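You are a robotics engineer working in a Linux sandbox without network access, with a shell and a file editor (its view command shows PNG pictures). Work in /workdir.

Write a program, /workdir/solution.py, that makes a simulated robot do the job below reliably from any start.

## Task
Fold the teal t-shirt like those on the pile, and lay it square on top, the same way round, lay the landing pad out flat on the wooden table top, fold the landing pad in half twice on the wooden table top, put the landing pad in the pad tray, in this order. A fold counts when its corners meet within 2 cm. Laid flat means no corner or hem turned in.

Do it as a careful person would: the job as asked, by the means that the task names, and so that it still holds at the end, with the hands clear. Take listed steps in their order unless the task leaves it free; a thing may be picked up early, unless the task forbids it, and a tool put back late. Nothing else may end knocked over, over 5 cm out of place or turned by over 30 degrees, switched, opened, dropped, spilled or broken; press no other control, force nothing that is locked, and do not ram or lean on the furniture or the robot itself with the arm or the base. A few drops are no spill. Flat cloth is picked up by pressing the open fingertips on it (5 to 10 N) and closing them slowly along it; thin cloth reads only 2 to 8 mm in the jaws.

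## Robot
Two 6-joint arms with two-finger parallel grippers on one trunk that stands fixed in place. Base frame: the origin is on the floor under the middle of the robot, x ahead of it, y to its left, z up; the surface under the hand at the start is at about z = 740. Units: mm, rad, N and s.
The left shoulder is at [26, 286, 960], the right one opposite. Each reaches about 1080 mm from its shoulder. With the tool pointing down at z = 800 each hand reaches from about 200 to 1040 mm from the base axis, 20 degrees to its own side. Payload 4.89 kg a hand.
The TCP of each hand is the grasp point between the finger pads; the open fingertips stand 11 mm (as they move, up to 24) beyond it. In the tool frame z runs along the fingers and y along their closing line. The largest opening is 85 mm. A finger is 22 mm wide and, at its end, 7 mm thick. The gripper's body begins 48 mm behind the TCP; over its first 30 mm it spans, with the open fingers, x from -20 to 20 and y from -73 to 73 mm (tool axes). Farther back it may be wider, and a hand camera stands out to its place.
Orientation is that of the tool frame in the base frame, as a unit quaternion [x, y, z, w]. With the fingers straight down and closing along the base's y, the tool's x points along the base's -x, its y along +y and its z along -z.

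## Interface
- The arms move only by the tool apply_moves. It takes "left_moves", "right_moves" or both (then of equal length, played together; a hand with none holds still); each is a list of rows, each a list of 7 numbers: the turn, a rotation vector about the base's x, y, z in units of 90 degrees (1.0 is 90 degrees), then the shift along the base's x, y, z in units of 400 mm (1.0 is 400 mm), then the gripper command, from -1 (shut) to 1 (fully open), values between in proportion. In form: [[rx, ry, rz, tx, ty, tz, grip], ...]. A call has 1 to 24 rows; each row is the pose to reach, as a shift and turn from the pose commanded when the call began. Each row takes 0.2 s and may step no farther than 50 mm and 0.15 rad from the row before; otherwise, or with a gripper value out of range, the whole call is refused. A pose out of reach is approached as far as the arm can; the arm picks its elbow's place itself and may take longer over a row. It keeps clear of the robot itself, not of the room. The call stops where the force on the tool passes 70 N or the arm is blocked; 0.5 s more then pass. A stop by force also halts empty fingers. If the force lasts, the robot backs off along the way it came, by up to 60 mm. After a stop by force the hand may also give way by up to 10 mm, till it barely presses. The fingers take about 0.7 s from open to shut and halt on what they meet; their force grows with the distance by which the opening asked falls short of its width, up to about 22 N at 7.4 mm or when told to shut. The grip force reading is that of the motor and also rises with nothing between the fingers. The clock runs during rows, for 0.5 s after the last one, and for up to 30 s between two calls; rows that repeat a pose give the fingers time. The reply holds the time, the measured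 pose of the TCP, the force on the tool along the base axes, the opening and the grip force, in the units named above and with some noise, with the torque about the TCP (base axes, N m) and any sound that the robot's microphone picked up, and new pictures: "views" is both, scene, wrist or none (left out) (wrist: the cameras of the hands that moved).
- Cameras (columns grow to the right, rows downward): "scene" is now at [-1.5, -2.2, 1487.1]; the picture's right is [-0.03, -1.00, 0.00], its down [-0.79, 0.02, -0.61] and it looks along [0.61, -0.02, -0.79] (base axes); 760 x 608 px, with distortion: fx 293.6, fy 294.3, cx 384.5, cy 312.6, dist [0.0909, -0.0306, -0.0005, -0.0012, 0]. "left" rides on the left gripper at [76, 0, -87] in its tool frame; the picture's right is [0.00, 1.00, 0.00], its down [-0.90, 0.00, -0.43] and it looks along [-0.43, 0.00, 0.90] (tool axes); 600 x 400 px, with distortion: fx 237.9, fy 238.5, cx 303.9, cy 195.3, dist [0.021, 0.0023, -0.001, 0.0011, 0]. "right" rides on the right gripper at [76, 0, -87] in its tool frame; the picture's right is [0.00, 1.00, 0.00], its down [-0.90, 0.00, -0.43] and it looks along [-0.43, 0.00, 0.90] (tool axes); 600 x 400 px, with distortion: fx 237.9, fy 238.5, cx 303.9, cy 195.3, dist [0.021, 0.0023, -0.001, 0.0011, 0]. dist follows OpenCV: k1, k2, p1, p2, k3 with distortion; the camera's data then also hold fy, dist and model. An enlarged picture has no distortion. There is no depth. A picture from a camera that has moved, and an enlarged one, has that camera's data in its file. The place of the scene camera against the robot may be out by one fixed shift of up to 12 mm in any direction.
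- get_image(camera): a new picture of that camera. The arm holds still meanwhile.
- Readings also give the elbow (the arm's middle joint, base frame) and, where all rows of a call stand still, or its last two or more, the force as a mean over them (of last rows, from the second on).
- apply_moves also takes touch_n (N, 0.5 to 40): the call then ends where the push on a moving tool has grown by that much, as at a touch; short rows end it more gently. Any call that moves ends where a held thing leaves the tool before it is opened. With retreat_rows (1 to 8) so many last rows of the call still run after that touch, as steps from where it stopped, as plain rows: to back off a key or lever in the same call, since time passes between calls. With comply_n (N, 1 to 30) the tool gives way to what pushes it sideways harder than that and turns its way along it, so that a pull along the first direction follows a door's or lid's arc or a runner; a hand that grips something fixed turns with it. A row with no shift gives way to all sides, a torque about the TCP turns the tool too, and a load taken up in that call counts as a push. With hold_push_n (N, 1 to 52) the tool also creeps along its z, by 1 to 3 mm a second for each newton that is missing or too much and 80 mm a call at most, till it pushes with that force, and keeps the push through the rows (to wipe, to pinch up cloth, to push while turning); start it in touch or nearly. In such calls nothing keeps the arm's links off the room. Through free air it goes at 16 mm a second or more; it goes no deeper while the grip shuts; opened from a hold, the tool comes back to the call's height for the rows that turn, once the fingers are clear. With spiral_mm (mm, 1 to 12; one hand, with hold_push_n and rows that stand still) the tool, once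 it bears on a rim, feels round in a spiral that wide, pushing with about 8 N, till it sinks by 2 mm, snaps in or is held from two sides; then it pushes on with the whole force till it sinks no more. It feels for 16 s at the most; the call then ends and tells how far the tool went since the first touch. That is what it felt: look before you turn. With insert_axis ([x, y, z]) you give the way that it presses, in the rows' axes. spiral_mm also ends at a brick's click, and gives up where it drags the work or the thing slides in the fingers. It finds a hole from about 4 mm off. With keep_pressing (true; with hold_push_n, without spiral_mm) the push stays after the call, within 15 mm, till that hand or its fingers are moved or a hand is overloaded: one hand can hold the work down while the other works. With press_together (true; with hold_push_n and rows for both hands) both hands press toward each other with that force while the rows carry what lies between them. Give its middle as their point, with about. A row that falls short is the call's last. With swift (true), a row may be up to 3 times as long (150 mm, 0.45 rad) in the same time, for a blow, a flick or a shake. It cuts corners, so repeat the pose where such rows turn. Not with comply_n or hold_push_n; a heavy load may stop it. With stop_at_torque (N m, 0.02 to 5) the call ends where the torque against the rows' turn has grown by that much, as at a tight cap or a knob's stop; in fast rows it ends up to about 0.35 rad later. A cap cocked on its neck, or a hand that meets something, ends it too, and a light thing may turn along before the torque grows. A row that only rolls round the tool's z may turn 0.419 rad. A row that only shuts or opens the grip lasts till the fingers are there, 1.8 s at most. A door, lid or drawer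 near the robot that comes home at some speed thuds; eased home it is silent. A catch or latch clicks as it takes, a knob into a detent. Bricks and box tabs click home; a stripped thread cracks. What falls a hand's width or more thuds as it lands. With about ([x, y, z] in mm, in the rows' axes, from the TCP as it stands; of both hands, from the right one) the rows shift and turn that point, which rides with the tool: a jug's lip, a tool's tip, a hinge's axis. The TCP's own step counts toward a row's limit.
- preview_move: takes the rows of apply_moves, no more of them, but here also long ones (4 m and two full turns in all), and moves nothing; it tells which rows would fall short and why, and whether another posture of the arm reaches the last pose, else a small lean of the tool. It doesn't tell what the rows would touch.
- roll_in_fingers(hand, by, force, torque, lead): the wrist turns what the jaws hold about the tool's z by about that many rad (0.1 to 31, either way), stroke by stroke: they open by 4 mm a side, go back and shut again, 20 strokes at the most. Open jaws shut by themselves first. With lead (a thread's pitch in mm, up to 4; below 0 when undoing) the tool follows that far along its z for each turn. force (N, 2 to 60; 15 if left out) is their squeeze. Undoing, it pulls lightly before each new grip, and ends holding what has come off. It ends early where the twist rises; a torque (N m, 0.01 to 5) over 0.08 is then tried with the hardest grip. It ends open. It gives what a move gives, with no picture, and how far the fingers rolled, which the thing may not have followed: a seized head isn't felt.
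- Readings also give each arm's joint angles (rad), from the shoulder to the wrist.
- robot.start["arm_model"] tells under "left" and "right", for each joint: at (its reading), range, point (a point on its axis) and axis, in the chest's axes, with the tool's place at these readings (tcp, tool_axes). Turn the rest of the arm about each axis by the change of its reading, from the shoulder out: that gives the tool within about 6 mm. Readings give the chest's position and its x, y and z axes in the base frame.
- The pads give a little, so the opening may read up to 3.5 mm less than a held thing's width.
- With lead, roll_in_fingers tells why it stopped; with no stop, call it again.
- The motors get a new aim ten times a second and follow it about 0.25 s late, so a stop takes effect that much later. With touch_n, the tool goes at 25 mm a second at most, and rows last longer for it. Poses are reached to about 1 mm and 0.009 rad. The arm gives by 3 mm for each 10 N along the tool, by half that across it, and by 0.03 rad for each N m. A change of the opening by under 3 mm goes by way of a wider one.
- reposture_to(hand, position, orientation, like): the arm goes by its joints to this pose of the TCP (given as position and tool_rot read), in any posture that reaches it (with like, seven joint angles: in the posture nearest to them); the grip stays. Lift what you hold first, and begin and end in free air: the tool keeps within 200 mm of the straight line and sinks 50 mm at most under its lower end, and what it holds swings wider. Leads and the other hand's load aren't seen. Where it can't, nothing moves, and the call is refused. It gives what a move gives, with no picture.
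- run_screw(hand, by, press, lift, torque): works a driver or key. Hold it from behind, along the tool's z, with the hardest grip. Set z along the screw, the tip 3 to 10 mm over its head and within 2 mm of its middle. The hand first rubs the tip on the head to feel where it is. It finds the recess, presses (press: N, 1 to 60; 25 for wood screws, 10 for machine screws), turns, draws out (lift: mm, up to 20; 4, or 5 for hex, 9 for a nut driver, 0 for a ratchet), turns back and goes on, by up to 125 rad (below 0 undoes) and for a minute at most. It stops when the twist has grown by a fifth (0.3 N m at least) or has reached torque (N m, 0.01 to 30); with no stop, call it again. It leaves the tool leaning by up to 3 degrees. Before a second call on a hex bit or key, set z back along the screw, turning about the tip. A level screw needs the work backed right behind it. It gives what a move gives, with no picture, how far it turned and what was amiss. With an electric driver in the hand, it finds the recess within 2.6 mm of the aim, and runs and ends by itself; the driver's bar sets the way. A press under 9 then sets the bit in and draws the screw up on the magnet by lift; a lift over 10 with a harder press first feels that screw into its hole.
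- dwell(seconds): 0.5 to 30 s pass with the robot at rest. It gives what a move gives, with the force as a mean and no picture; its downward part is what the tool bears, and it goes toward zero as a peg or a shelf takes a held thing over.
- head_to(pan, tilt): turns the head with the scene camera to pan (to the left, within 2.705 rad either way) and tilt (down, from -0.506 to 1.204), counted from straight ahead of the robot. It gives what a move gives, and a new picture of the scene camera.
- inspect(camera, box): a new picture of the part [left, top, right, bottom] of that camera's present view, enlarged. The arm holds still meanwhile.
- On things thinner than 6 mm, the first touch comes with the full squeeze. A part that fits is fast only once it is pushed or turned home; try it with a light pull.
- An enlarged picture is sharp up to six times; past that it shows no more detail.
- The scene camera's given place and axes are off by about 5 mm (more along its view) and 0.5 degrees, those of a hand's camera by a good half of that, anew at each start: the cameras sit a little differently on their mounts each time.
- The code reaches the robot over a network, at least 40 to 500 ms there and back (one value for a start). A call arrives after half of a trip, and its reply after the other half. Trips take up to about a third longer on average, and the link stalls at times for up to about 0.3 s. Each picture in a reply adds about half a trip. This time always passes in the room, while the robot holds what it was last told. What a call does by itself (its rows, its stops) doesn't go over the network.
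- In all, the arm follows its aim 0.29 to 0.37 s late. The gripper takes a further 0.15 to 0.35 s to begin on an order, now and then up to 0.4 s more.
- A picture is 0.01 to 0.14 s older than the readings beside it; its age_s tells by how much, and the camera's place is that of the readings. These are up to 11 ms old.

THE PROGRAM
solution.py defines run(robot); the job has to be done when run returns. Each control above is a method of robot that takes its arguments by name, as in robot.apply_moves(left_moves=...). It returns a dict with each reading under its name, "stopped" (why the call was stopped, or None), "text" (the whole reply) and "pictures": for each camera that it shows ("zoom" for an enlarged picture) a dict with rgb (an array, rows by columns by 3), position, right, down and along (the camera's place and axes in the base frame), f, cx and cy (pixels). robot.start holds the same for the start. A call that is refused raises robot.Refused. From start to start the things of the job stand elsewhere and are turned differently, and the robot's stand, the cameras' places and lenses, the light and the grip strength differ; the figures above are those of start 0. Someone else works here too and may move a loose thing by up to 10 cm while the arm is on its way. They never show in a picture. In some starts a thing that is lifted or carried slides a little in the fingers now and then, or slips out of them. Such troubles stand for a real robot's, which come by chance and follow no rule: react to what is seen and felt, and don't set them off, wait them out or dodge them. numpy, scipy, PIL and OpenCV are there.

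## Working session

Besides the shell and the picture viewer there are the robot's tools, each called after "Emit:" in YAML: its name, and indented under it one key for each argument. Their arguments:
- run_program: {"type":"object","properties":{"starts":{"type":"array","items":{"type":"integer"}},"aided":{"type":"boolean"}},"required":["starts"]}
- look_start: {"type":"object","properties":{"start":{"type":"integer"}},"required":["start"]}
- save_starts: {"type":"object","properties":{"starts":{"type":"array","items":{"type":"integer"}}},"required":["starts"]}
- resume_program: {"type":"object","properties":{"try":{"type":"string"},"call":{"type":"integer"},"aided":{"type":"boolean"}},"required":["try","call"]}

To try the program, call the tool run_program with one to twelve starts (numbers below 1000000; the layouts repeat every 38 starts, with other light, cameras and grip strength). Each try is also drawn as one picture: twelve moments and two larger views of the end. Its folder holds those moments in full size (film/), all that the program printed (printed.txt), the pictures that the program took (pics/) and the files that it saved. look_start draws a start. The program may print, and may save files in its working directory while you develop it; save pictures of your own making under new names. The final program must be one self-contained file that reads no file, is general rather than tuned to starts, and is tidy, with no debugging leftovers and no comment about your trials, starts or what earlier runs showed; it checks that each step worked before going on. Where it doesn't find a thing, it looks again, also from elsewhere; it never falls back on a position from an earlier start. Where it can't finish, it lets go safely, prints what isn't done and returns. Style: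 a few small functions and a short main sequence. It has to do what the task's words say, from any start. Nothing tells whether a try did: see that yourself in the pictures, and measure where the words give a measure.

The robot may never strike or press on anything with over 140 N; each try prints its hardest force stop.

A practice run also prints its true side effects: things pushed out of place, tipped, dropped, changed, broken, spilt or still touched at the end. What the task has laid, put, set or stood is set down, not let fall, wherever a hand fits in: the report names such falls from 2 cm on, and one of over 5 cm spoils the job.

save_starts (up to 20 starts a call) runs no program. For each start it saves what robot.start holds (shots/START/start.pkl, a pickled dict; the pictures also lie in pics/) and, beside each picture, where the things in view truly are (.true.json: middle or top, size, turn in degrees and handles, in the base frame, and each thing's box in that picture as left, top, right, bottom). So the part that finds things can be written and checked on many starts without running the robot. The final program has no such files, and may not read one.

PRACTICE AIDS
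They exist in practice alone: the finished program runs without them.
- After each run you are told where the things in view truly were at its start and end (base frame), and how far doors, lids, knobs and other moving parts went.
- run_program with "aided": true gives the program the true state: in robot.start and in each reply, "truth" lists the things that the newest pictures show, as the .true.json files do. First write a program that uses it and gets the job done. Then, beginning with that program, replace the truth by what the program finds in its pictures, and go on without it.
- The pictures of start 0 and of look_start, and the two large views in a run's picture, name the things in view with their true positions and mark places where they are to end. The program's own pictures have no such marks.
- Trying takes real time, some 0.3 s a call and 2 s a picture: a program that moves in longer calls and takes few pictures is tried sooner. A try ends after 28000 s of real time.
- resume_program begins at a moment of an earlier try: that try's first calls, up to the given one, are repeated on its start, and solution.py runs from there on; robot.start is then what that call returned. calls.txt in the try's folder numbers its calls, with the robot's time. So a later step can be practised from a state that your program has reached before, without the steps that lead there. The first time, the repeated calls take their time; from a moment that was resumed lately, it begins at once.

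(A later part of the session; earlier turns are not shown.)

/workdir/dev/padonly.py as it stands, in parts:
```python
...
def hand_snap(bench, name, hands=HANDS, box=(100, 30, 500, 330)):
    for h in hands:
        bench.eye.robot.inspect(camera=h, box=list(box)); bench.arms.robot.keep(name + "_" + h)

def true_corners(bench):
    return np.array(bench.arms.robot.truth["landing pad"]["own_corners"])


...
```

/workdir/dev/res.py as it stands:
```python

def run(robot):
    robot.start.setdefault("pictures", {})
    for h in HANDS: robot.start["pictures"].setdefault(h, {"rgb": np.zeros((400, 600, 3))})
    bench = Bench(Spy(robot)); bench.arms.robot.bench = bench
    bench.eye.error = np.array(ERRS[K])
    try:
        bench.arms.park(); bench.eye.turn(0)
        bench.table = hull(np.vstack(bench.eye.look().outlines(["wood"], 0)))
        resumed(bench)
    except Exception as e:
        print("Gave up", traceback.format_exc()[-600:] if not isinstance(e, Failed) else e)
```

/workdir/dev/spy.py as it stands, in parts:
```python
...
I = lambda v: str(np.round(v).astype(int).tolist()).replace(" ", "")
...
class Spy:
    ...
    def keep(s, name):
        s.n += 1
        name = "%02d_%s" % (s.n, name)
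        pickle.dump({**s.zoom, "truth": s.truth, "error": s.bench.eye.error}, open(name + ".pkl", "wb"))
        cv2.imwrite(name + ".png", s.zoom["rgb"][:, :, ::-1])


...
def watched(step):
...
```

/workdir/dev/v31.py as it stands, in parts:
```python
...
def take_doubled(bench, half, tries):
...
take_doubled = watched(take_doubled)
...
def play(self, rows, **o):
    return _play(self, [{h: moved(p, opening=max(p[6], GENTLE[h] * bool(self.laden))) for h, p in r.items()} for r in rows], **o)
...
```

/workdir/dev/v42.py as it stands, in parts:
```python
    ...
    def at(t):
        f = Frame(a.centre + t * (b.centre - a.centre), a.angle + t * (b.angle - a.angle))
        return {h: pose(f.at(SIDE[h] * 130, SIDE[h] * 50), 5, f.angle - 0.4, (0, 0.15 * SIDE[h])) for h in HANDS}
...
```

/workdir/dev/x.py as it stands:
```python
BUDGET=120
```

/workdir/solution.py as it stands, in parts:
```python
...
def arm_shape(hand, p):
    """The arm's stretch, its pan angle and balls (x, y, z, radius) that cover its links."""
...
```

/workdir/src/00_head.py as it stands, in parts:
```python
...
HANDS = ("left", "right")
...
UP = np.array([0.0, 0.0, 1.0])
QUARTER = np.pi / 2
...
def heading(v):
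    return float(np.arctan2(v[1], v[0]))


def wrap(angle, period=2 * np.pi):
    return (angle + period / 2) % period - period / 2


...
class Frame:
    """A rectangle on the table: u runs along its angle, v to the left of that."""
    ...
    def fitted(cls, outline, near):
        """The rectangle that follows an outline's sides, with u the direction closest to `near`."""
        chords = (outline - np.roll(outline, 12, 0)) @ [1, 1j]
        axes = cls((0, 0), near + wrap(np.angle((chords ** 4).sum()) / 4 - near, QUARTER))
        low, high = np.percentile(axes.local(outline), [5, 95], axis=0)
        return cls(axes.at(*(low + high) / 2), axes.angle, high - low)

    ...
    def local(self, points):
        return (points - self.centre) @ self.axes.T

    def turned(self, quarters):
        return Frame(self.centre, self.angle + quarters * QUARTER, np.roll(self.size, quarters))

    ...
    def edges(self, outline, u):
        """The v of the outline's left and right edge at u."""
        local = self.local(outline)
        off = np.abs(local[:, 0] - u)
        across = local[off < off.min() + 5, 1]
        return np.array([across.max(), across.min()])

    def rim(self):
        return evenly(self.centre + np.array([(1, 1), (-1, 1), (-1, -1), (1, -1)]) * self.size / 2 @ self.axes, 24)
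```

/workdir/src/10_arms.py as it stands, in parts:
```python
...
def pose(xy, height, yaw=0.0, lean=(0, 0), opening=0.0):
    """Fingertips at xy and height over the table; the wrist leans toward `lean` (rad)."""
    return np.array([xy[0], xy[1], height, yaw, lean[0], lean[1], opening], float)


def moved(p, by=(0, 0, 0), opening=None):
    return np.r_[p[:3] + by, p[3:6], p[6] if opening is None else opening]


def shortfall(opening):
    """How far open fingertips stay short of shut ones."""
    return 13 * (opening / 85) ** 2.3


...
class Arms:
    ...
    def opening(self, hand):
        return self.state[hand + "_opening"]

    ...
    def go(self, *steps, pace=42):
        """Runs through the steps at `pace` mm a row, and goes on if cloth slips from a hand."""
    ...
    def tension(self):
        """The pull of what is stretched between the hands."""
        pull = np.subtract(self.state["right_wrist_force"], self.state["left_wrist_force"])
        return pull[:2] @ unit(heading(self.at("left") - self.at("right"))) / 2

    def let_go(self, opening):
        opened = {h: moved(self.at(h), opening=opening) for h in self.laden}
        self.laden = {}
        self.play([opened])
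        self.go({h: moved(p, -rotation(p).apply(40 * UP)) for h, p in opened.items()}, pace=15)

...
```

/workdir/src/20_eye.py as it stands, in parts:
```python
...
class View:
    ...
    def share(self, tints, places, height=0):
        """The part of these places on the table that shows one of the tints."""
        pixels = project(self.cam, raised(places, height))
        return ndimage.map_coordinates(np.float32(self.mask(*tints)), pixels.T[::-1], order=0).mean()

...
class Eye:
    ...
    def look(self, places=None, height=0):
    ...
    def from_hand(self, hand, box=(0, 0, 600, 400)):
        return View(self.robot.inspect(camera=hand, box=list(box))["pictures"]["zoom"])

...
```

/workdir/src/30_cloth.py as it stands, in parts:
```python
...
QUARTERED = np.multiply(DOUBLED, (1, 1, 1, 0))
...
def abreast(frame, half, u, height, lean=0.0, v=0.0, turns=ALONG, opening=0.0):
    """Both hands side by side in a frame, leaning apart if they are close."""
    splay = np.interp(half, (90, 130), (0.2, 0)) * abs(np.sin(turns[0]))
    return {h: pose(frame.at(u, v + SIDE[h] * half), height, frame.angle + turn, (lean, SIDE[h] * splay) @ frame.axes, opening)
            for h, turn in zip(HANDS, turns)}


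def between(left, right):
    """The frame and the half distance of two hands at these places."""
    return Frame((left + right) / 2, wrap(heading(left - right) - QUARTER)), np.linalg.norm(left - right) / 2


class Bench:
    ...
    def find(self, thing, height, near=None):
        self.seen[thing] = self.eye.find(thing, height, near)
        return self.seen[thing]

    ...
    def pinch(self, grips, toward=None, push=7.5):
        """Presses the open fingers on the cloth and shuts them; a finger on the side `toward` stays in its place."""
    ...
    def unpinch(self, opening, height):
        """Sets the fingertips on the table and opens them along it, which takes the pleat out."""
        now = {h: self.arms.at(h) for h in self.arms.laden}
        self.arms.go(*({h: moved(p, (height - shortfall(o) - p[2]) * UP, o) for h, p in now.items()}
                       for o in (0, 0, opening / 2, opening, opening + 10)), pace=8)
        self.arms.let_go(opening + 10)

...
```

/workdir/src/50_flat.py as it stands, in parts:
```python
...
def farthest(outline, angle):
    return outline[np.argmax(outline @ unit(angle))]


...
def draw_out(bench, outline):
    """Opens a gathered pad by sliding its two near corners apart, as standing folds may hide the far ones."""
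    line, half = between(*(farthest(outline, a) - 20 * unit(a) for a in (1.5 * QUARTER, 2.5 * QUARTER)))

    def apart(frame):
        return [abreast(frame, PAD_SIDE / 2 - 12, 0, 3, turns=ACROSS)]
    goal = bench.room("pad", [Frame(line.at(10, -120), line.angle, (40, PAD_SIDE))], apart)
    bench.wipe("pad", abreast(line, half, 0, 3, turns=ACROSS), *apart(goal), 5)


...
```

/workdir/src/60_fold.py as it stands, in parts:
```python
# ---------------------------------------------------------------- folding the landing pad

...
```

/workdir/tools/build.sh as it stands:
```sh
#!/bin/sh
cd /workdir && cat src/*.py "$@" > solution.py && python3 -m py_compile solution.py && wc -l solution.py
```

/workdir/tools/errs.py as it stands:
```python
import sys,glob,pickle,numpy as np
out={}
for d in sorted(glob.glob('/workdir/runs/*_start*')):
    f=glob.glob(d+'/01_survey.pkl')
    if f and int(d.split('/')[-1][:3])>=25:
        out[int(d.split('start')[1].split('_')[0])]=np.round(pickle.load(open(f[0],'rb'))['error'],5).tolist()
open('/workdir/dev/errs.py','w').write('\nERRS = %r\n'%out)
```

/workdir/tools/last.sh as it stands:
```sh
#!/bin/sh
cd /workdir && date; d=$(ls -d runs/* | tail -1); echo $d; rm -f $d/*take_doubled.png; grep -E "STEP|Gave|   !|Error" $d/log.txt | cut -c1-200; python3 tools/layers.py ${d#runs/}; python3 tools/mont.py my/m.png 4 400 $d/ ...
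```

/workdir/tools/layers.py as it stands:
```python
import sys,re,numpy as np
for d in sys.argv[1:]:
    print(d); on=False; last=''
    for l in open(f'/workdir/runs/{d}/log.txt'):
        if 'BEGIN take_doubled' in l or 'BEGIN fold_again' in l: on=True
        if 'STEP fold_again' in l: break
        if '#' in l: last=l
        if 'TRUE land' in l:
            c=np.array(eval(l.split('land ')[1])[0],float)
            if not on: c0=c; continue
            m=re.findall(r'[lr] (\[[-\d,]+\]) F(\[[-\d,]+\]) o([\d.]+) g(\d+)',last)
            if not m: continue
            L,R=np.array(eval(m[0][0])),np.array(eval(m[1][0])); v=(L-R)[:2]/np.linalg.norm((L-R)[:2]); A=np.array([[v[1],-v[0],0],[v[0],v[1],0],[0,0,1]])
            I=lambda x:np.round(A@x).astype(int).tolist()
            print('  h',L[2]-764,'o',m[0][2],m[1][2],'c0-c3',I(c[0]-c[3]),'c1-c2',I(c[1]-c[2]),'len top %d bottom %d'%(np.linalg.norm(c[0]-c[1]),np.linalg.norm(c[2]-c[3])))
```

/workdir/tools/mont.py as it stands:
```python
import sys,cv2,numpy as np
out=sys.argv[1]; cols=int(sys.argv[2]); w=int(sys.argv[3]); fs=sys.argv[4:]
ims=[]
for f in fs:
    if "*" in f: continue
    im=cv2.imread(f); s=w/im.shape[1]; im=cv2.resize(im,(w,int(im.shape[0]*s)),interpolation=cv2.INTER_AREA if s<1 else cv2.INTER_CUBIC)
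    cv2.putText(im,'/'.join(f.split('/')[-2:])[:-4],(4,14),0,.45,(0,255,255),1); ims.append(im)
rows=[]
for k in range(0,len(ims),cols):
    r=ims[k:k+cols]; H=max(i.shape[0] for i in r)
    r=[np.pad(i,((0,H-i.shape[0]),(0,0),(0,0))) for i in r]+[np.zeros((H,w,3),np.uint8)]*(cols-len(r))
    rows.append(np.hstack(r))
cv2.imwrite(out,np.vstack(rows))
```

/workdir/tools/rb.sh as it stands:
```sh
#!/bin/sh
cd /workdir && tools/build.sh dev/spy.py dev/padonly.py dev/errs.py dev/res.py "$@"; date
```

View /workdir/my/m.png

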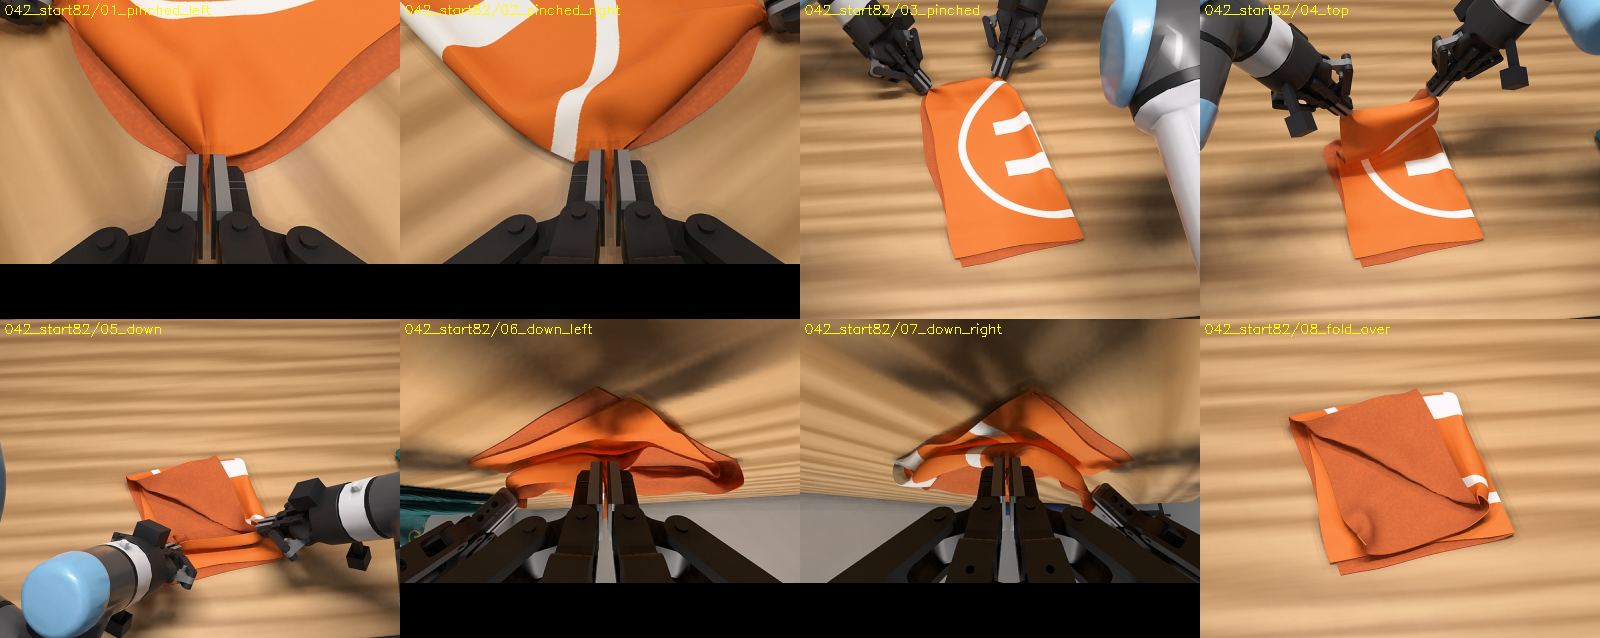

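```bash
cd /workdir && cat > dev/v43.py <<'E'
MODE, SNAP, RUCK, ROLL = "hook", True, (58, 16), 1.3
def note(bench, tag, f, pic=True):
    arms = bench.arms
    bench.eye.look(Frame(f.centre, f.angle, (380, 260)).rim(), 40)
    if pic: arms.robot.keep(tag)
    c = true_corners(bench)
    print("STEP", tag, I(f.local(c[:, :2])), I(c[:, 2] - 740), arms.opening("left"), arms.opening("right"), "T %.1f" % arms.tension(), "top", arms.robot.truth["landing pad"]["top_z"] - 740)

def ruck(bench, half):
    arms, lean = bench.arms, 0.12
    outline = bench.find("pad", 5)
    frame = Frame.fitted(outline, half.angle)
    left, right = frame.edges(outline, 0)
    edge = Frame(frame.at(0, left), frame.angle)
    arms.go(*({"left": pose(edge.at(0, v), z, frame.angle - QUARTER, lean * frame.axes[1], 56)} for v, z in ((-11, 130), (-31, 60))))
    view = bench.eye.from_hand("left")
    places = [edge.at(u, v) for u in range(-35, 36, 5) for v in np.arange(-50, 30, 0.5)]
    lower, upper = (80 * view.share(tints, places, 2) - 50 for tints in (["face", "back", "grey"], ["face", "grey"]))
    p = pose(edge.at(0, min(upper + 8, lower - 3) + 3 - 11), 3 - shortfall(RUCK[0]), frame.angle - QUARTER, lean * frame.axes[1], RUCK[0])
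    edge = Frame(edge.at(0, lower), edge.angle)
    note(bench, "before", edge, False)
    arms.go({"left": p}, pace=25)
    p = arms.at("left")
    arms.play([{"left": moved(p, opening=o)} for o in np.repeat(RUCK, 2)], hold_push_n=7.5)
    note(bench, "gathered", edge, False)
    p = arms.at("left")
    arms.go({"left": moved(p, 8 * UP)}, {"left": moved(p, 25 * UP, 60)}, {"left": moved(p, 80 * UP, 60)}, pace=20)
    hand_snap(bench, "ruck", ["left"], (100, 60, 500, 360)); note(bench, "ruck", edge)
    return edge, left + lower - right

def from_tool(xy, z, back, x_axis, opening, near):
    back = np.array(back, float); lean = back[:2] / np.linalg.norm(back[:2]) * np.arccos(back[2])
    ahead = Rot.from_rotvec([lean[1], -lean[0], 0]).apply(-np.array(x_axis))
    return pose(xy, z, near + wrap(heading(ahead) - near), lean, opening)

def fold_hook(bench, half):
    arms = bench.arms
    edge, wide = ruck(bench, half)
    f = Frame(edge.at(0, -wide / 2), edge.angle); w = wide / 2
    def left(f, u, v, z, lean, turn=QUARTER, o=0): return pose(f.at(u, w + v), z, f.angle + turn, lean * f.axes[1], o)
    def right(f, u, z, lean=0, o=0): return pose(f.at(u, 6 - w), z, f.angle + QUARTER, (lean, -0.2) @ f.axes, o)
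    if MODE == "hook":
        arms.go({"left": left(f, 0, 25, 110, 0.6, 0), "right": right(f, 0, 130, o=56)}, {"left": left(f, 0, 20, 50, 1.22), "right": right(f, 0, 60, o=56)})
        arms.go({"left": left(f, 0, 12, 13, 1.22)}, {"left": left(f, 0, -45, 13, 1.22)}, pace=14)
        hold = lambda f, u, z, part: left(f, u, -45, z + 8, np.interp(z, (10, 80), (1.25, 1.55)))
    else:
        arms.go({"left": left(f, 0, 25, 110, 0.6, 0, 55), "right": right(f, 0, 130, o=56)}, {"left": left(f, 0, 5, 60, 0.9, 0, 55), "right": right(f, 0, 60, o=56)})
        arms.go({"left": left(f, 0, -5, 27, 0.9, 0, 55)}, {"left": left(f, 0, -42, 27, 0.9, 0, 55)}, pace=14)
        arms.go({"left": left(f, 0, -33, 27, 0.9, 0, 25)}, *[{"left": left(f, 0, -25, 22, 0.9, 0, 0)}] * 4, pace=6)
        hold = lambda f, u, z, part: left(f, u - 8 * part, -22, z + 18 * part - 4, 1.25, ROLL * part)
    hand_snap(bench, "in", ["left"], (100, 60, 500, 360)); note(bench, "in", edge)
    bench.pinch({"right": right(f, 0, 4, o=56)})
    note(bench, "pinched", edge, False)
    goal = Frame((620, 130), 0.9)
    both = lambda f, u, z, lean=0: {"left": hold(f, u, z, lean / 0.6), "right": right(f, u, z, lean)}
    arms.go(both(f, 0, 30), both(f, 0, 80), both(f, 0, 210), *[both(goal, -150, 210)] * 5, pace=25)
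    note(bench, "hang", goal)
    arms.go(*(both(goal, *p[:3]) for p in QUARTERED[1:]), pace=18)
    note(bench, "laid", goal); hand_snap(bench, "laid", ["left"], (100, 60, 500, 360))
    arms.let_go(26)
    p = arms.at("left")
    if MODE != "hook": p[6] = 12; arms.play([{"left": p}])
    arms.go({"left": moved(p, np.r_[70 * goal.axes[1], 5])}, {"left": moved(p, np.r_[80 * goal.axes[1], 80])}, pace=15)
    out = Frame.fitted(bench.find("pad", 10), goal.angle); note(bench, "end", goal, False)
    return out
fold_hook = watched(fold_hook)

def resumed(bench):
    fold_hook(bench, Frame.fitted(bench.find("pad", 5), 0.7))
E
tools/rb.sh dev/v43.py dev/x.py
```

```text
1122 solution.py
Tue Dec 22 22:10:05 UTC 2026
```

Emit:
resume_program:
  try: "030_start82"
  call: 93
  aided: true

```text
start 82: the program ran to its end; ended at 187 s after 18 calls; force stops 0; side effects: none; picture: runs/043_start82/film.png
truly, at the start (base frame, mm): teal t-shirt middle [556.0, -100.0, 742.0], its own corners (two of the hem, then the upper outer ends) [[325.0, 67.0, 742.0], [325.0, -267.0, 742.0], [671.0, -352.0, 743.0], [671.0, 152.0, 743.0]], the middle of its top edge [759.0, -100.0, 742.0], 100% lying open; landing pad middle [477.0, 309.0, 741.0], its own corners [[291.0, 514.0, 741.0], [277.0, 132.0, 741.0], [653.0, 111.0, 745.0], [668.0, 492.0, 747.0]], 100% lying open; wooden table top top [655.0, -100.0, 740.0], turned -90.0 degrees; pad tray top [810.0, 490.0, 744.0], turned 25.0 degrees; pad tray middle [810.0, 490.0, 757.0], turned 25.0 degrees
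truly, at the end (base frame, mm): teal t-shirt middle [496.0, -731.0, 772.0], its own corners (two of the hem, then the upper outer ends) [[432.0, -710.0, 741.0], [461.0, -790.0, 742.0], [508.0, -774.0, 741.0], [480.0, -651.0, 741.0]], the middle of its top edge [545.0, -736.0, 742.0], 20% lying open; landing pad middle [548.0, 17.0, 743.0], its own corners [[580.0, 216.0, 743.0], [371.0, -36.0, 744.0], [368.0, -50.0, 741.0], [583.0, 207.0, 741.0]], 51% lying open; wooden table top top [655.0, -100.0, 740.0], turned -90.0 degrees
```

```bash
cd /workdir && tools/last.sh
```

```text
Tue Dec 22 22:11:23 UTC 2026
runs/043_start82
STEP before [[198,-3],[-182,-8],[-188,-15],[187,-8]] [3,4,1,1] 56.1 0.0 T 0.0 top 13.0
STEP gathered [[174,14],[-154,9],[-167,2],[169,7]] [3,4,1,1] 16.7 0.0 T -0.3 top 22.0
STEP ruck [[173,15],[-154,9],[-167,2],[169,7]] [3,4,1,1] 60.4 0.0 T 0.3 top 22.0
   ! call 17 left hand out of reach, approached as far as the arm can: row 15 (row 15: joint 4 at its end (1 is at the shoulder); short by 3.0 mm and 0.052 rad)
   ! call 17 the left forearm leant on something, up to 14 N
   ! call 18 left hand out of reach, approached as far as the arm can: row 1 (row 1: joint 4 at its end (1 is at the shoulder); short by 6.0 mm and 0.017 rad)
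   ! call 18 the left forearm leant on something, up to 65 N
   ! call 18 hardest press of base, trunk or arm so far: 63 N
   ! call 18 stopped in row 2 (left hand): the arm was blocked (forearm on something outside); the commanded pose is now the measured one
STEP fold_hook t=187 [553,11] 0.86 size [385,196] corners [[168,6],[-159,1],[-172,-6],[163,-2]] max 15 top 22 open 0.51 FAIL an arm was held up
Gave up an arm was held up
043_start82
```

View /workdir/my/m.png

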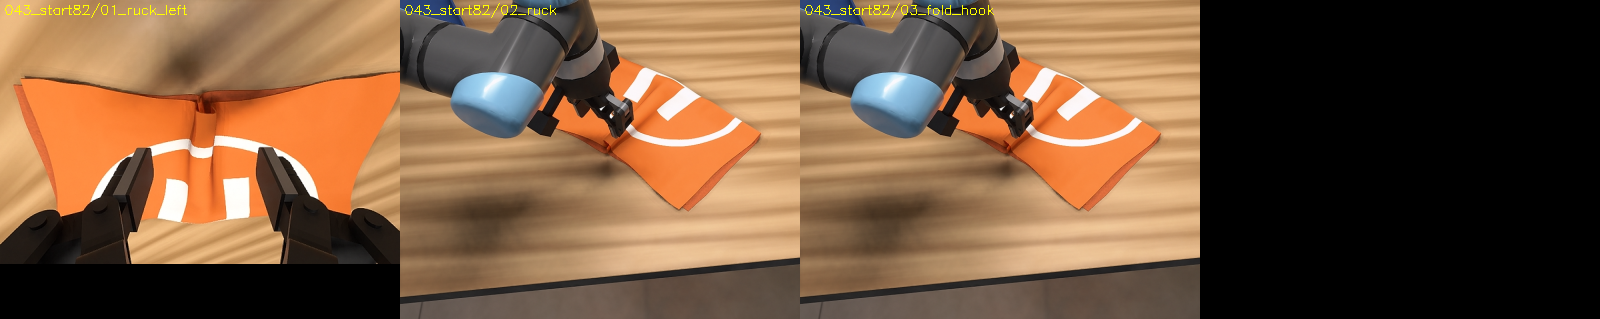

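```bash
cd /workdir && python3 - <<'E'
s=open('dev/v43.py').read()
s=s.replace('"hook", True, (58, 16), 1.3','"clamp", True, (85, 42), 1.3').replace('0.9, 0,','0.8, 0,')
s=s.replace('z + 18 * part - 4, 1.25, ROLL * part','z + 18 * part - 4, 0.8, ROLL * part')
s=s.replace('goal = Frame((620, 130), 0.9)','goal = Frame((640, 100), 0.7)')
open('dev/v43.py','w').write(s)
E
tools/rb.sh dev/v43.py dev/x.py; python3 - <<'E'
import solution as S, numpy as np
from solution import *
f=Frame((553,11),.86); g=Frame((640,100),.7)
for fr,u,v,z,t in ((f,0,5,60,0),(f,0,-5,27,0),(f,0,-22,210,0),(g,-150,-22,210,0),(g,70,-22,25,1.3)):
  for l in (.7,.8,.9):
    s,pan,b=arm_shape('left',pose(fr.at(u,98+v),z,fr.angle+t,l*fr.axes[1])); print(u,v,z,l,round(s),round((b[3:-7,2]-b[3:-7,3]).min()-740))
E
```

```text
1122 solution.py
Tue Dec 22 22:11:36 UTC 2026
0 5 60 0.7 262 100
0 5 60 0.8 251 93
0 5 60 0.9 245 84
0 -5 27 0.7 277 67
0 -5 27 0.8 269 60
0 -5 27 0.9 266 51
0 -22 210 0.7 319 130
0 -22 210 0.8 296 130
0 -22 210 0.9 276 130
-150 -22 210 0.7 307 130
-150 -22 210 0.8 283 130
-150 -22 210 0.9 262 130
70 -22 25 0.7 374 65
70 -22 25 0.8 364 58
70 -22 25 0.9 359 49
```

Emit:
resume_program:
  try: "030_start82"
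  call: 93
  aided: true

```text
start 82: the program ran to its end; ended at 219 s after 39 calls; force stops 0; side effects: none; picture: runs/044_start82/film.png
truly, at the start (base frame, mm): teal t-shirt middle [556.0, -100.0, 742.0], its own corners (two of the hem, then the upper outer ends) [[325.0, 67.0, 742.0], [325.0, -267.0, 742.0], [671.0, -352.0, 743.0], [671.0, 152.0, 743.0]], the middle of its top edge [759.0, -100.0, 742.0], 100% lying open; landing pad middle [477.0, 309.0, 741.0], its own corners [[291.0, 514.0, 741.0], [277.0, 132.0, 741.0], [653.0, 111.0, 745.0], [668.0, 492.0, 747.0]], 100% lying open; wooden table top top [655.0, -100.0, 740.0], turned -90.0 degrees; pad tray top [810.0, 490.0, 744.0], turned 25.0 degrees; pad tray middle [810.0, 490.0, 757.0], turned 25.0 degrees
truly, at the end (base frame, mm): teal t-shirt middle [496.0, -731.0, 772.0], its own corners (two of the hem, then the upper outer ends) [[432.0, -710.0, 741.0], [461.0, -790.0, 742.0], [508.0, -774.0, 741.0], [480.0, -651.0, 741.0]], the middle of its top edge [545.0, -736.0, 742.0], 20% lying open; landing pad middle [645.0, 94.0, 748.0], its own corners [[522.0, 124.0, 741.0], [522.0, 104.0, 743.0], [519.0, 83.0, 743.0], [522.0, 80.0, 741.0]], 28% lying open; wooden table top top [655.0, -100.0, 740.0], turned -90.0 degrees; pad tray top [810.0, 490.0, 744.0], turned 25.0 degrees; folded teal t-shirt middle [495.0, -505.0, 771.0], turned -89.0 degrees; folded teal t-shirt middle [505.0, -501.0, 750.0], turned -91.0 degrees; pad tray middle [810.0, 490.0, 757.0], turned 25.0 degrees
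```

```bash
cd /workdir && tools/last.sh
```

```text
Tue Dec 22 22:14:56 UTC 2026
runs/044_start82
STEP before [[198,-4],[-182,-9],[-188,-15],[187,-8]] [3,4,1,1] 56.1 0.0 T -0.1 top 13.0
STEP gathered [[174,11],[-158,8],[-166,3],[166,6]] [3,4,1,1] 42.2 0.0 T 1.7 top 24.0
STEP ruck [[174,11],[-158,8],[-166,3],[166,6]] [3,4,1,1] 59.8 0.0 T -0.2 top 24.0
STEP in [[167,13],[-155,8],[-164,3],[164,6]] [3,4,1,1] 2.0 55.9 T 0.4 top 30.0
STEP pinched [[170,-4],[-157,-10],[-166,-16],[165,-10]] [3,4,1,1] 2.0 5.2 T -0.8 top 30.0
STEP hang [[-131,100],[-177,81],[-169,61],[-128,66]] [45,46,25,25] 2.0 5.0 T 0.7 top 225.0
STEP laid [[-74,94],[-86,79],[-103,64],[-102,60]] [1,5,3,1] 2.0 5.0 T 0.6 top 34.0
STEP end [[-75,94],[-88,79],[-103,65],[-103,61]] [1,3,3,1] 0.0 0.1 T 0.4 top 34.0
STEP fold_hook t=218 [643,94] 0.73 size [212,213] corners [[18,19],[5,4],[-11,-10],[-11,-14]] max 44 top 34 open 0.28 ok
044_start82
```

View /workdir/my/m.png

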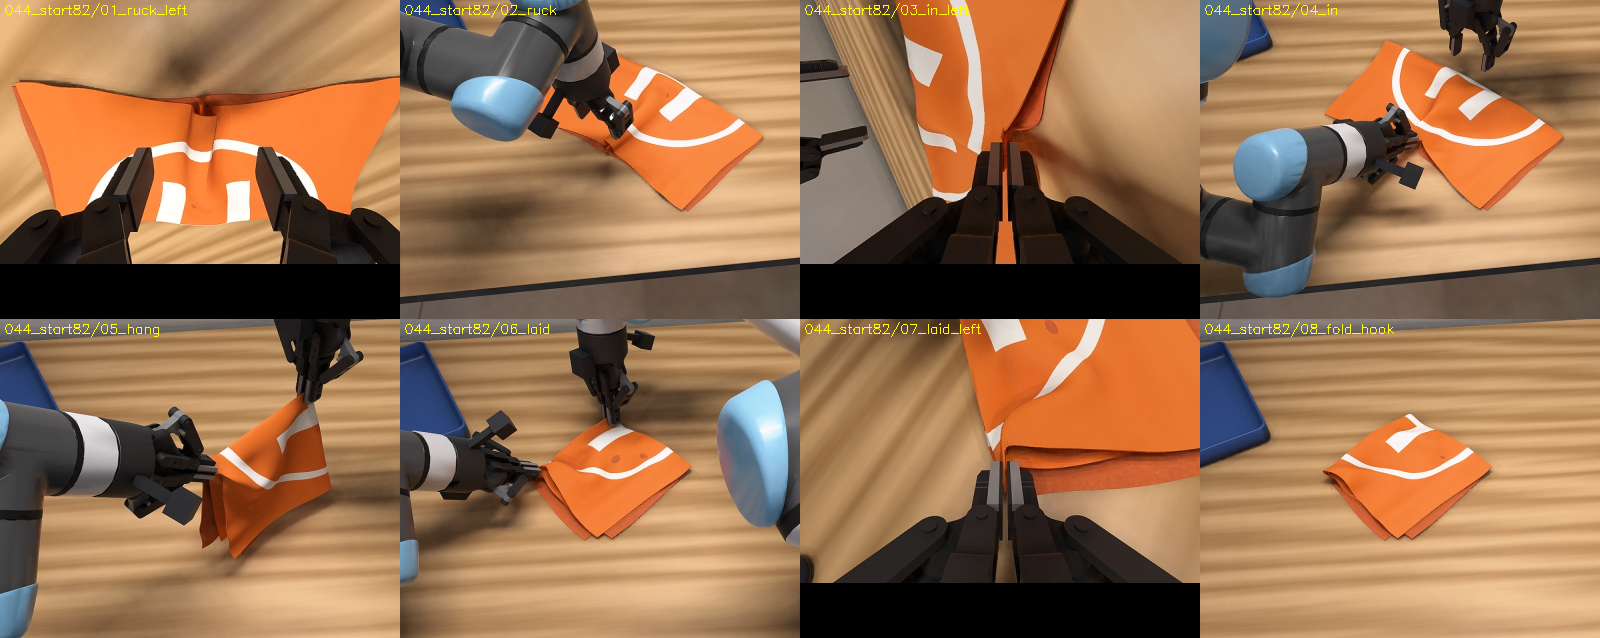

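```bash
cd /workdir && d=runs/044_start82; python3 tools/mont.py my/m.png 2 800 $d/01*.png $d/05*.png $d/07*.png $d/08*.png; grep -A40 "STEP pinched" $d/log.txt | cut -c1-170
```

```text
STEP pinched [[170,-4],[-157,-10],[-166,-16],[165,-10]] [3,4,1,1] 2.0 5.2 T -0.8 top 30.0
       #26 t=200 w=109 l [467,73,962] F[1,0,-1] o2.0 g28 r [586,-68,972] F[-1,0,-1] o5.0 g5
    TRUE land [[[475,91,785],[452,47,786],[469,37,765],[497,66,765]],None,965,0.1]
STEP hang [[-131,100],[-177,81],[-169,61],[-128,66]] [45,46,25,25] 2.0 5.0 T 0.7 top 225.0
       #28 t=204 w=135 l [632,210,782] F[1,0,1] o2.0 g28 r [760,80,775] F[0,0,1] o5.0 g6
    TRUE land [[[523,124,741],[523,105,745],[520,83,743],[523,80,741]],None,775,0.27]
STEP laid [[-74,94],[-86,79],[-103,64],[-102,60]] [1,5,3,1] 2.0 5.0 T 0.6 top 34.0
       #31 t=206 w=142 l [633,211,782] F[1,0,0] o2.0 g28 r [760,80,774] F[0,-1,0] o26.1 g0
       #32 t=207 w=146 l [633,211,782] F[0,0,1] o2.0 g28 r [768,78,813] F[0,0,-1] o26.1 g0
       #33 t=208 w=150 l [633,211,782] F[0,0,0] o12.2 g0 r [768,78,813] F[0,1,1] o26.1 g0
       #34 t=211 w=155 l [582,274,863] F[0,0,0] o12.2 g0 r [768,78,813] F[0,0,-2] o26.1 g0
       #35 t=217 w=161 l [568,504,1029] F[0,0,1] o0.0 g23 r [608,-500,1031] F[0,0,0] o0.1 g22
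       #36 t=218 w=163 l [559,580,1064] F[1,0,0] o0.0 g22 r [561,-680,1062] F[-1,1,0] o0.1 g22
STEP end [[-75,94],[-88,79],[-103,65],[-103,61]] [1,3,3,1] 0.0 0.1 T 0.4 top 34.0
STEP fold_hook t=218 [643,94] 0.73 size [212,213] corners [[18,19],[5,4],[-11,-10],[-11,-14]] max 44 top 34 open 0.28 ok
```

View /workdir/my/m.png

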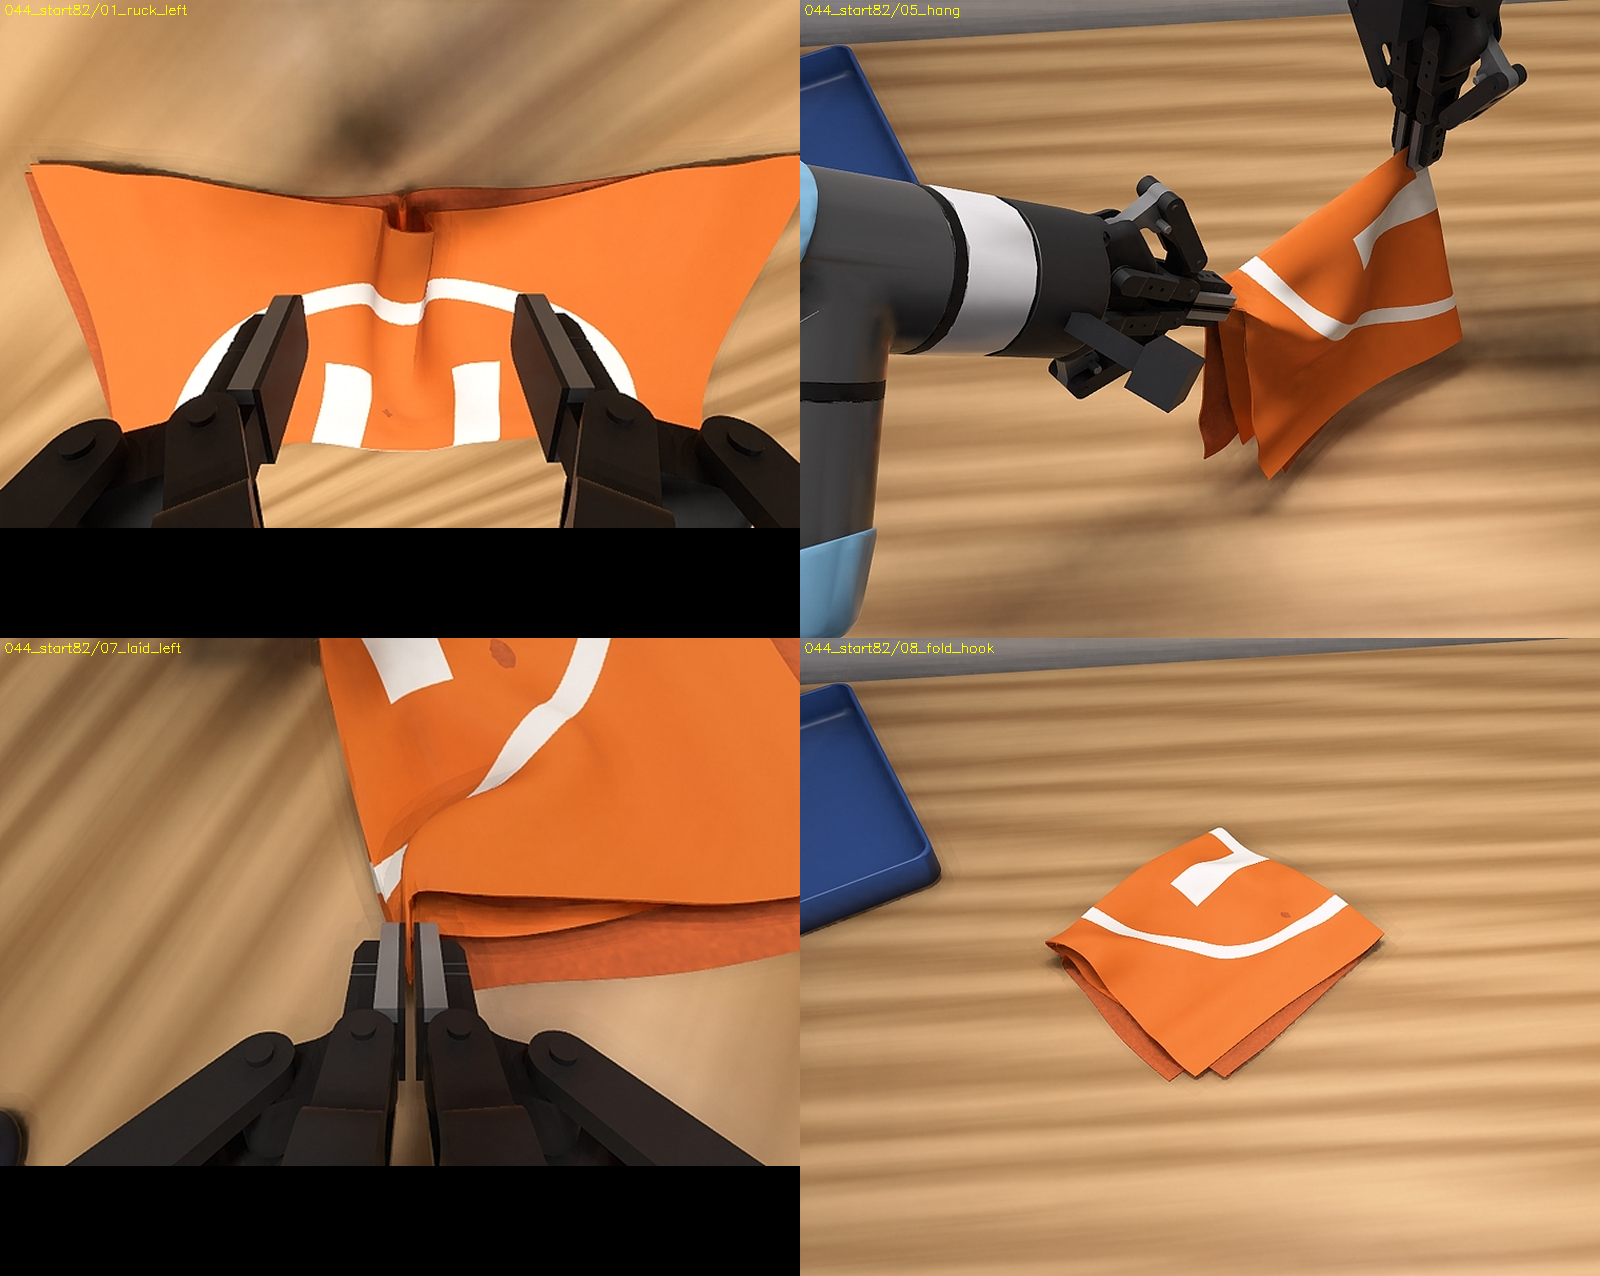

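```bash
cd /workdir && python3 - <<'E'
s=open('dev/v43.py').read()
note=s[s.index('def note'):s.index('def ruck')].replace('I(c[:, 2] - 740),','I(c[:, 2] - 740), "d03", I(np.r_[f.local(c[0, :2]) - f.local(c[3, :2]), c[0, 2] - c[3, 2]]), "d12", I(np.r_[f.local(c[1, :2]) - f.local(c[2, :2]), c[1, 2] - c[2, 2]]),')
open('dev/padonly.py','a').write('\n'+note)
open('dev/v45.py','w').write('''
TILTS = (0.2, -0.1, -0.4, -0.7)
def fold_tilt(bench, half):
    arms = bench.arms
    take_doubled(bench, half, itertools.cycle([0]))
    here, w = between(*(arms.at(h)[:2] for h in HANDS))
    def both(f, tilt, u, z, lean=0):
        s = abreast(f, w, u, z, lean)
        s["left"][4:6] = (lean, tilt) @ f.axes; s["right"][4:6] = (lean, min(-0.2, tilt - 0.3)) @ f.axes
        s["left"][:2] += 15 * np.sin(0.2 - tilt) * f.axes[1]; s["right"][:2] += 15 * np.sin(-0.2 - min(-0.2, tilt - 0.3)) * f.axes[1]
        return s
    goal = Frame((620, 60), 0.6)
    arms.go(both(here, 0.2, 0, 210), pace=28)
    for t in TILTS:
        arms.go(*[both(goal, t, -150, 210)] * 4, pace=28); note(bench, "tilt%.1f" % t, goal)
    arms.go(*(both(goal, t, p[0], p[1] + 4, p[2] * 0.6) for p in QUARTERED[1:]), pace=18)
    note(bench, "laid", goal)
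    arms.let_go(26)
    out = Frame.fitted(bench.find("pad", 10), goal.angle); note(bench, "end", goal, False)
    return out
fold_tilt = watched(fold_tilt)

def resumed(bench):
    fold_tilt(bench, Frame.fitted(bench.find("pad", 5), -0.7))
''')
E
tools/rb.sh dev/v45.py dev/x.py
```

```text
1085 solution.py
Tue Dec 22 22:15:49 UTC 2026
```

Emit:
resume_program:
  try: "030_start82"
  call: 93
  aided: true

```text
start 82: the program ran to its end; ended at 214 s after 34 calls; force stops 0; side effects: none; picture: runs/045_start82/film.png
truly, at the start (base frame, mm): teal t-shirt middle [556.0, -100.0, 742.0], its own corners (two of the hem, then the upper outer ends) [[325.0, 67.0, 742.0], [325.0, -267.0, 742.0], [671.0, -352.0, 743.0], [671.0, 152.0, 743.0]], the middle of its top edge [759.0, -100.0, 742.0], 100% lying open; landing pad middle [477.0, 309.0, 741.0], its own corners [[291.0, 514.0, 741.0], [277.0, 132.0, 741.0], [653.0, 111.0, 745.0], [668.0, 492.0, 747.0]], 100% lying open; wooden table top top [655.0, -100.0, 740.0], turned -90.0 degrees; pad tray top [810.0, 490.0, 744.0], turned 25.0 degrees; pad tray middle [810.0, 490.0, 757.0], turned 25.0 degrees
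truly, at the end (base frame, mm): teal t-shirt middle [496.0, -731.0, 772.0], its own corners (two of the hem, then the upper outer ends) [[432.0, -710.0, 741.0], [461.0, -790.0, 742.0], [508.0, -774.0, 741.0], [480.0, -651.0, 741.0]], the middle of its top edge [545.0, -736.0, 742.0], 20% lying open; landing pad middle [616.0, 86.0, 746.0], its own corners [[496.0, 122.0, 741.0], [490.0, 111.0, 748.0], [491.0, 102.0, 745.0], [493.0, 103.0, 742.0]], 27% lying open; wooden table top top [655.0, -100.0, 740.0], turned -90.0 degrees; pad tray top [810.0, 490.0, 744.0], turned 25.0 degrees; folded teal t-shirt middle [495.0, -505.0, 771.0], turned -89.0 degrees; folded teal t-shirt middle [505.0, -501.0, 750.0], turned -91.0 degrees; pad tray middle [810.0, 490.0, 757.0], turned 25.0 degrees
```

```bash
cd /workdir && tools/last.sh
```

```text
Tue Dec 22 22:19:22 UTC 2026
runs/045_start82
STEP take_doubled t=187 [553,11] 0.86 size [385,196] centres top 8.8 bottom 1.5 top 81 open 0.41 ok
STEP tilt0.2 [[-137,103],[-159,108],[-156,86],[-144,92]] [43,62,38,38] d03 [7,11,5] d12 [-3,22,24] 4.1 4.0 T 0.3 top 231.0
STEP tilt-0.1 [[-139,106],[-155,111],[-152,91],[-145,98]] [43,59,40,37] d03 [6,8,6] d12 [-2,20,19] 4.1 4.0 T 1.4 top 229.0
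STEP tilt-0.4 [[-135,114],[-159,115],[-155,99],[-145,102]] [46,63,46,39] d03 [10,13,7] d12 [-4,16,17] 4.1 4.0 T 4.3 top 231.0
STEP tilt-0.7 [[-138,122],[-160,123],[-148,110],[-143,111]] [48,69,51,43] d03 [5,11,5] d12 [-12,13,18] 4.1 3.6 T 7.7 top 228.0
STEP laid [[-67,121],[-78,115],[-83,108],[-81,107]] [1,8,4,2] d03 [13,14,-1] d12 [5,7,4] 4.2 3.6 T 5.8 top 37.0
STEP end [[-67,121],[-78,115],[-83,108],[-81,107]] [1,8,5,2] d03 [13,14,-1] d12 [4,8,3] 0.0 0.1 T 0.3 top 27.0
STEP fold_tilt t=213 [614,83] 0.56 size [203,196] corners [[10,9],[-1,3],[-5,-6],[-3,-6]] max 21 top 27 open 0.27 ok
045_start82
  h 3 o 4.1 4.0 c0-c3 [0, 11, 2] c1-c2 [13, 11, 2] len top 323 bottom 336
  h 59 o 4.1 4.0 c0-c3 [-1, 10, 2] c1-c2 [15, 13, 2] len top 279 bottom 295
  h 210 o 4.1 4.0 c0-c3 [15, 9, 5] c1-c2 [-26, 22, 23] len top 51 bottom 10
  h 210 o 4.1 4.0 c0-c3 [7, 11, 5] c1-c2 [-4, 22, 24] len top 28 bottom 11
  h 211 o 4.1 4.0 c0-c3 [6, 8, 6] c1-c2 [-3, 19, 19] len top 22 bottom 9
  h 208 o 4.1 4.0 c0-c3 [10, 13, 7] c1-c2 [-2, 16, 17] len top 28 bottom 12
  h 204 o 4.1 3.6 c0-c3 [5, 12, 5] c1-c2 [-12, 13, 18] len top 30 bottom 9
  h 11 o 4.2 3.6 c0-c3 [13, 14, -1] c1-c2 [5, 7, 4] len top 13 bottom 3
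```

View /workdir/my/m.png

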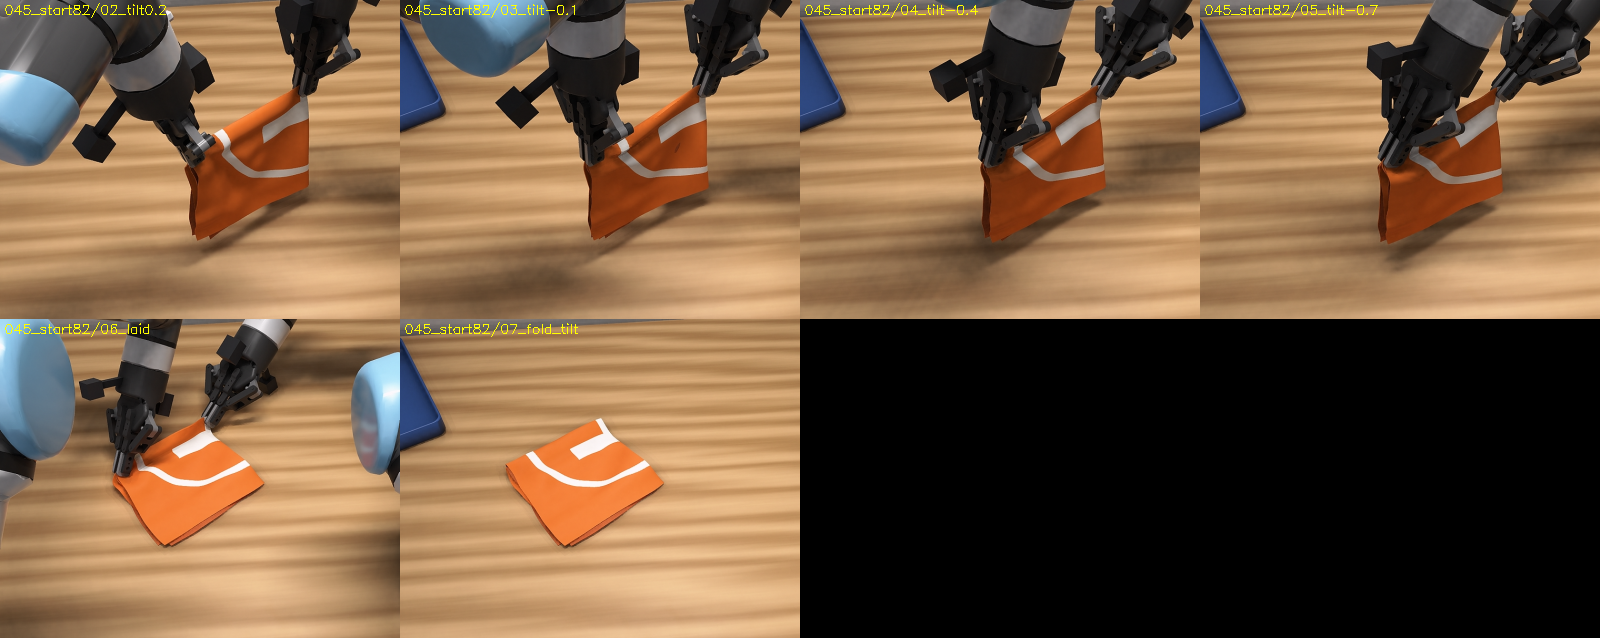

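```bash
cd /workdir && cat > dev/v46.py <<'E'
TILT, LEAN, PRE, SNAP = -0.2, 0.6, (10, -3), True
def pre_shift(bench, half):
    f = half.turned(1); angle = f.angle + QUARTER / 2
    stack = Frame(farthest(bench.find("pad", 3), angle), angle); yaw = wrap(angle - np.pi)
    note(bench, "pre", f, False)
    bench.arms.go({"left": pose(stack.at(-42), 100, yaw, opening=44)})
    bench.pinch({"left": pose(stack.at(-42), 8, yaw, opening=44)}, push=5)
    bench.arms.go(*({"left": pose(stack.at(-42) + part * (PRE @ f.axes), 18, yaw)} for part in (0, 1)), pace=8)
    bench.unpinch(44, 5)
    bench.find("pad", 3); note(bench, "shifted", f)

def fold_tilt(bench, half):
    arms = bench.arms
    if PRE: pre_shift(bench, half)
    take_doubled(bench, half, itertools.cycle([0]))
    here, w = between(*(arms.at(h)[:2] for h in HANDS))
    def both(f, u, z, lean=0):
        s = abreast(f, w, u, z, lean)
        s["left"][4:6] = (lean, TILT) @ f.axes; s["right"][4:6] = (lean, min(-0.2, TILT - 0.3)) @ f.axes
        return s
    for w in w + np.arange(0, 20, 2.5):
        arms.go(*[both(here, 0, 70)] * 3)
        if arms.tension() > 3: break
    print("STEP w", w)
    goal = Frame((620, 60), 0.6)
    arms.go(both(here, 0, 210), *[both(goal, -150, 210)] * 4, pace=28); note(bench, "hang", goal)
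    arms.go(*(both(goal, p[0], p[1] + 2, p[2] / 0.6 * LEAN) for p in QUARTERED[1:]), pace=18)
    note(bench, "laid", goal)
    arms.let_go(26)
    out = Frame.fitted(bench.find("pad", 10), goal.angle); note(bench, "end", goal, False)
    return out
fold_tilt = watched(fold_tilt)

def resumed(bench):
    fold_tilt(bench, Frame.fitted(bench.find("pad", 5), -0.7))
E
tools/rb.sh dev/v46.py dev/x.py
```

```text
1096 solution.py
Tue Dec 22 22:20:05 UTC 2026
```

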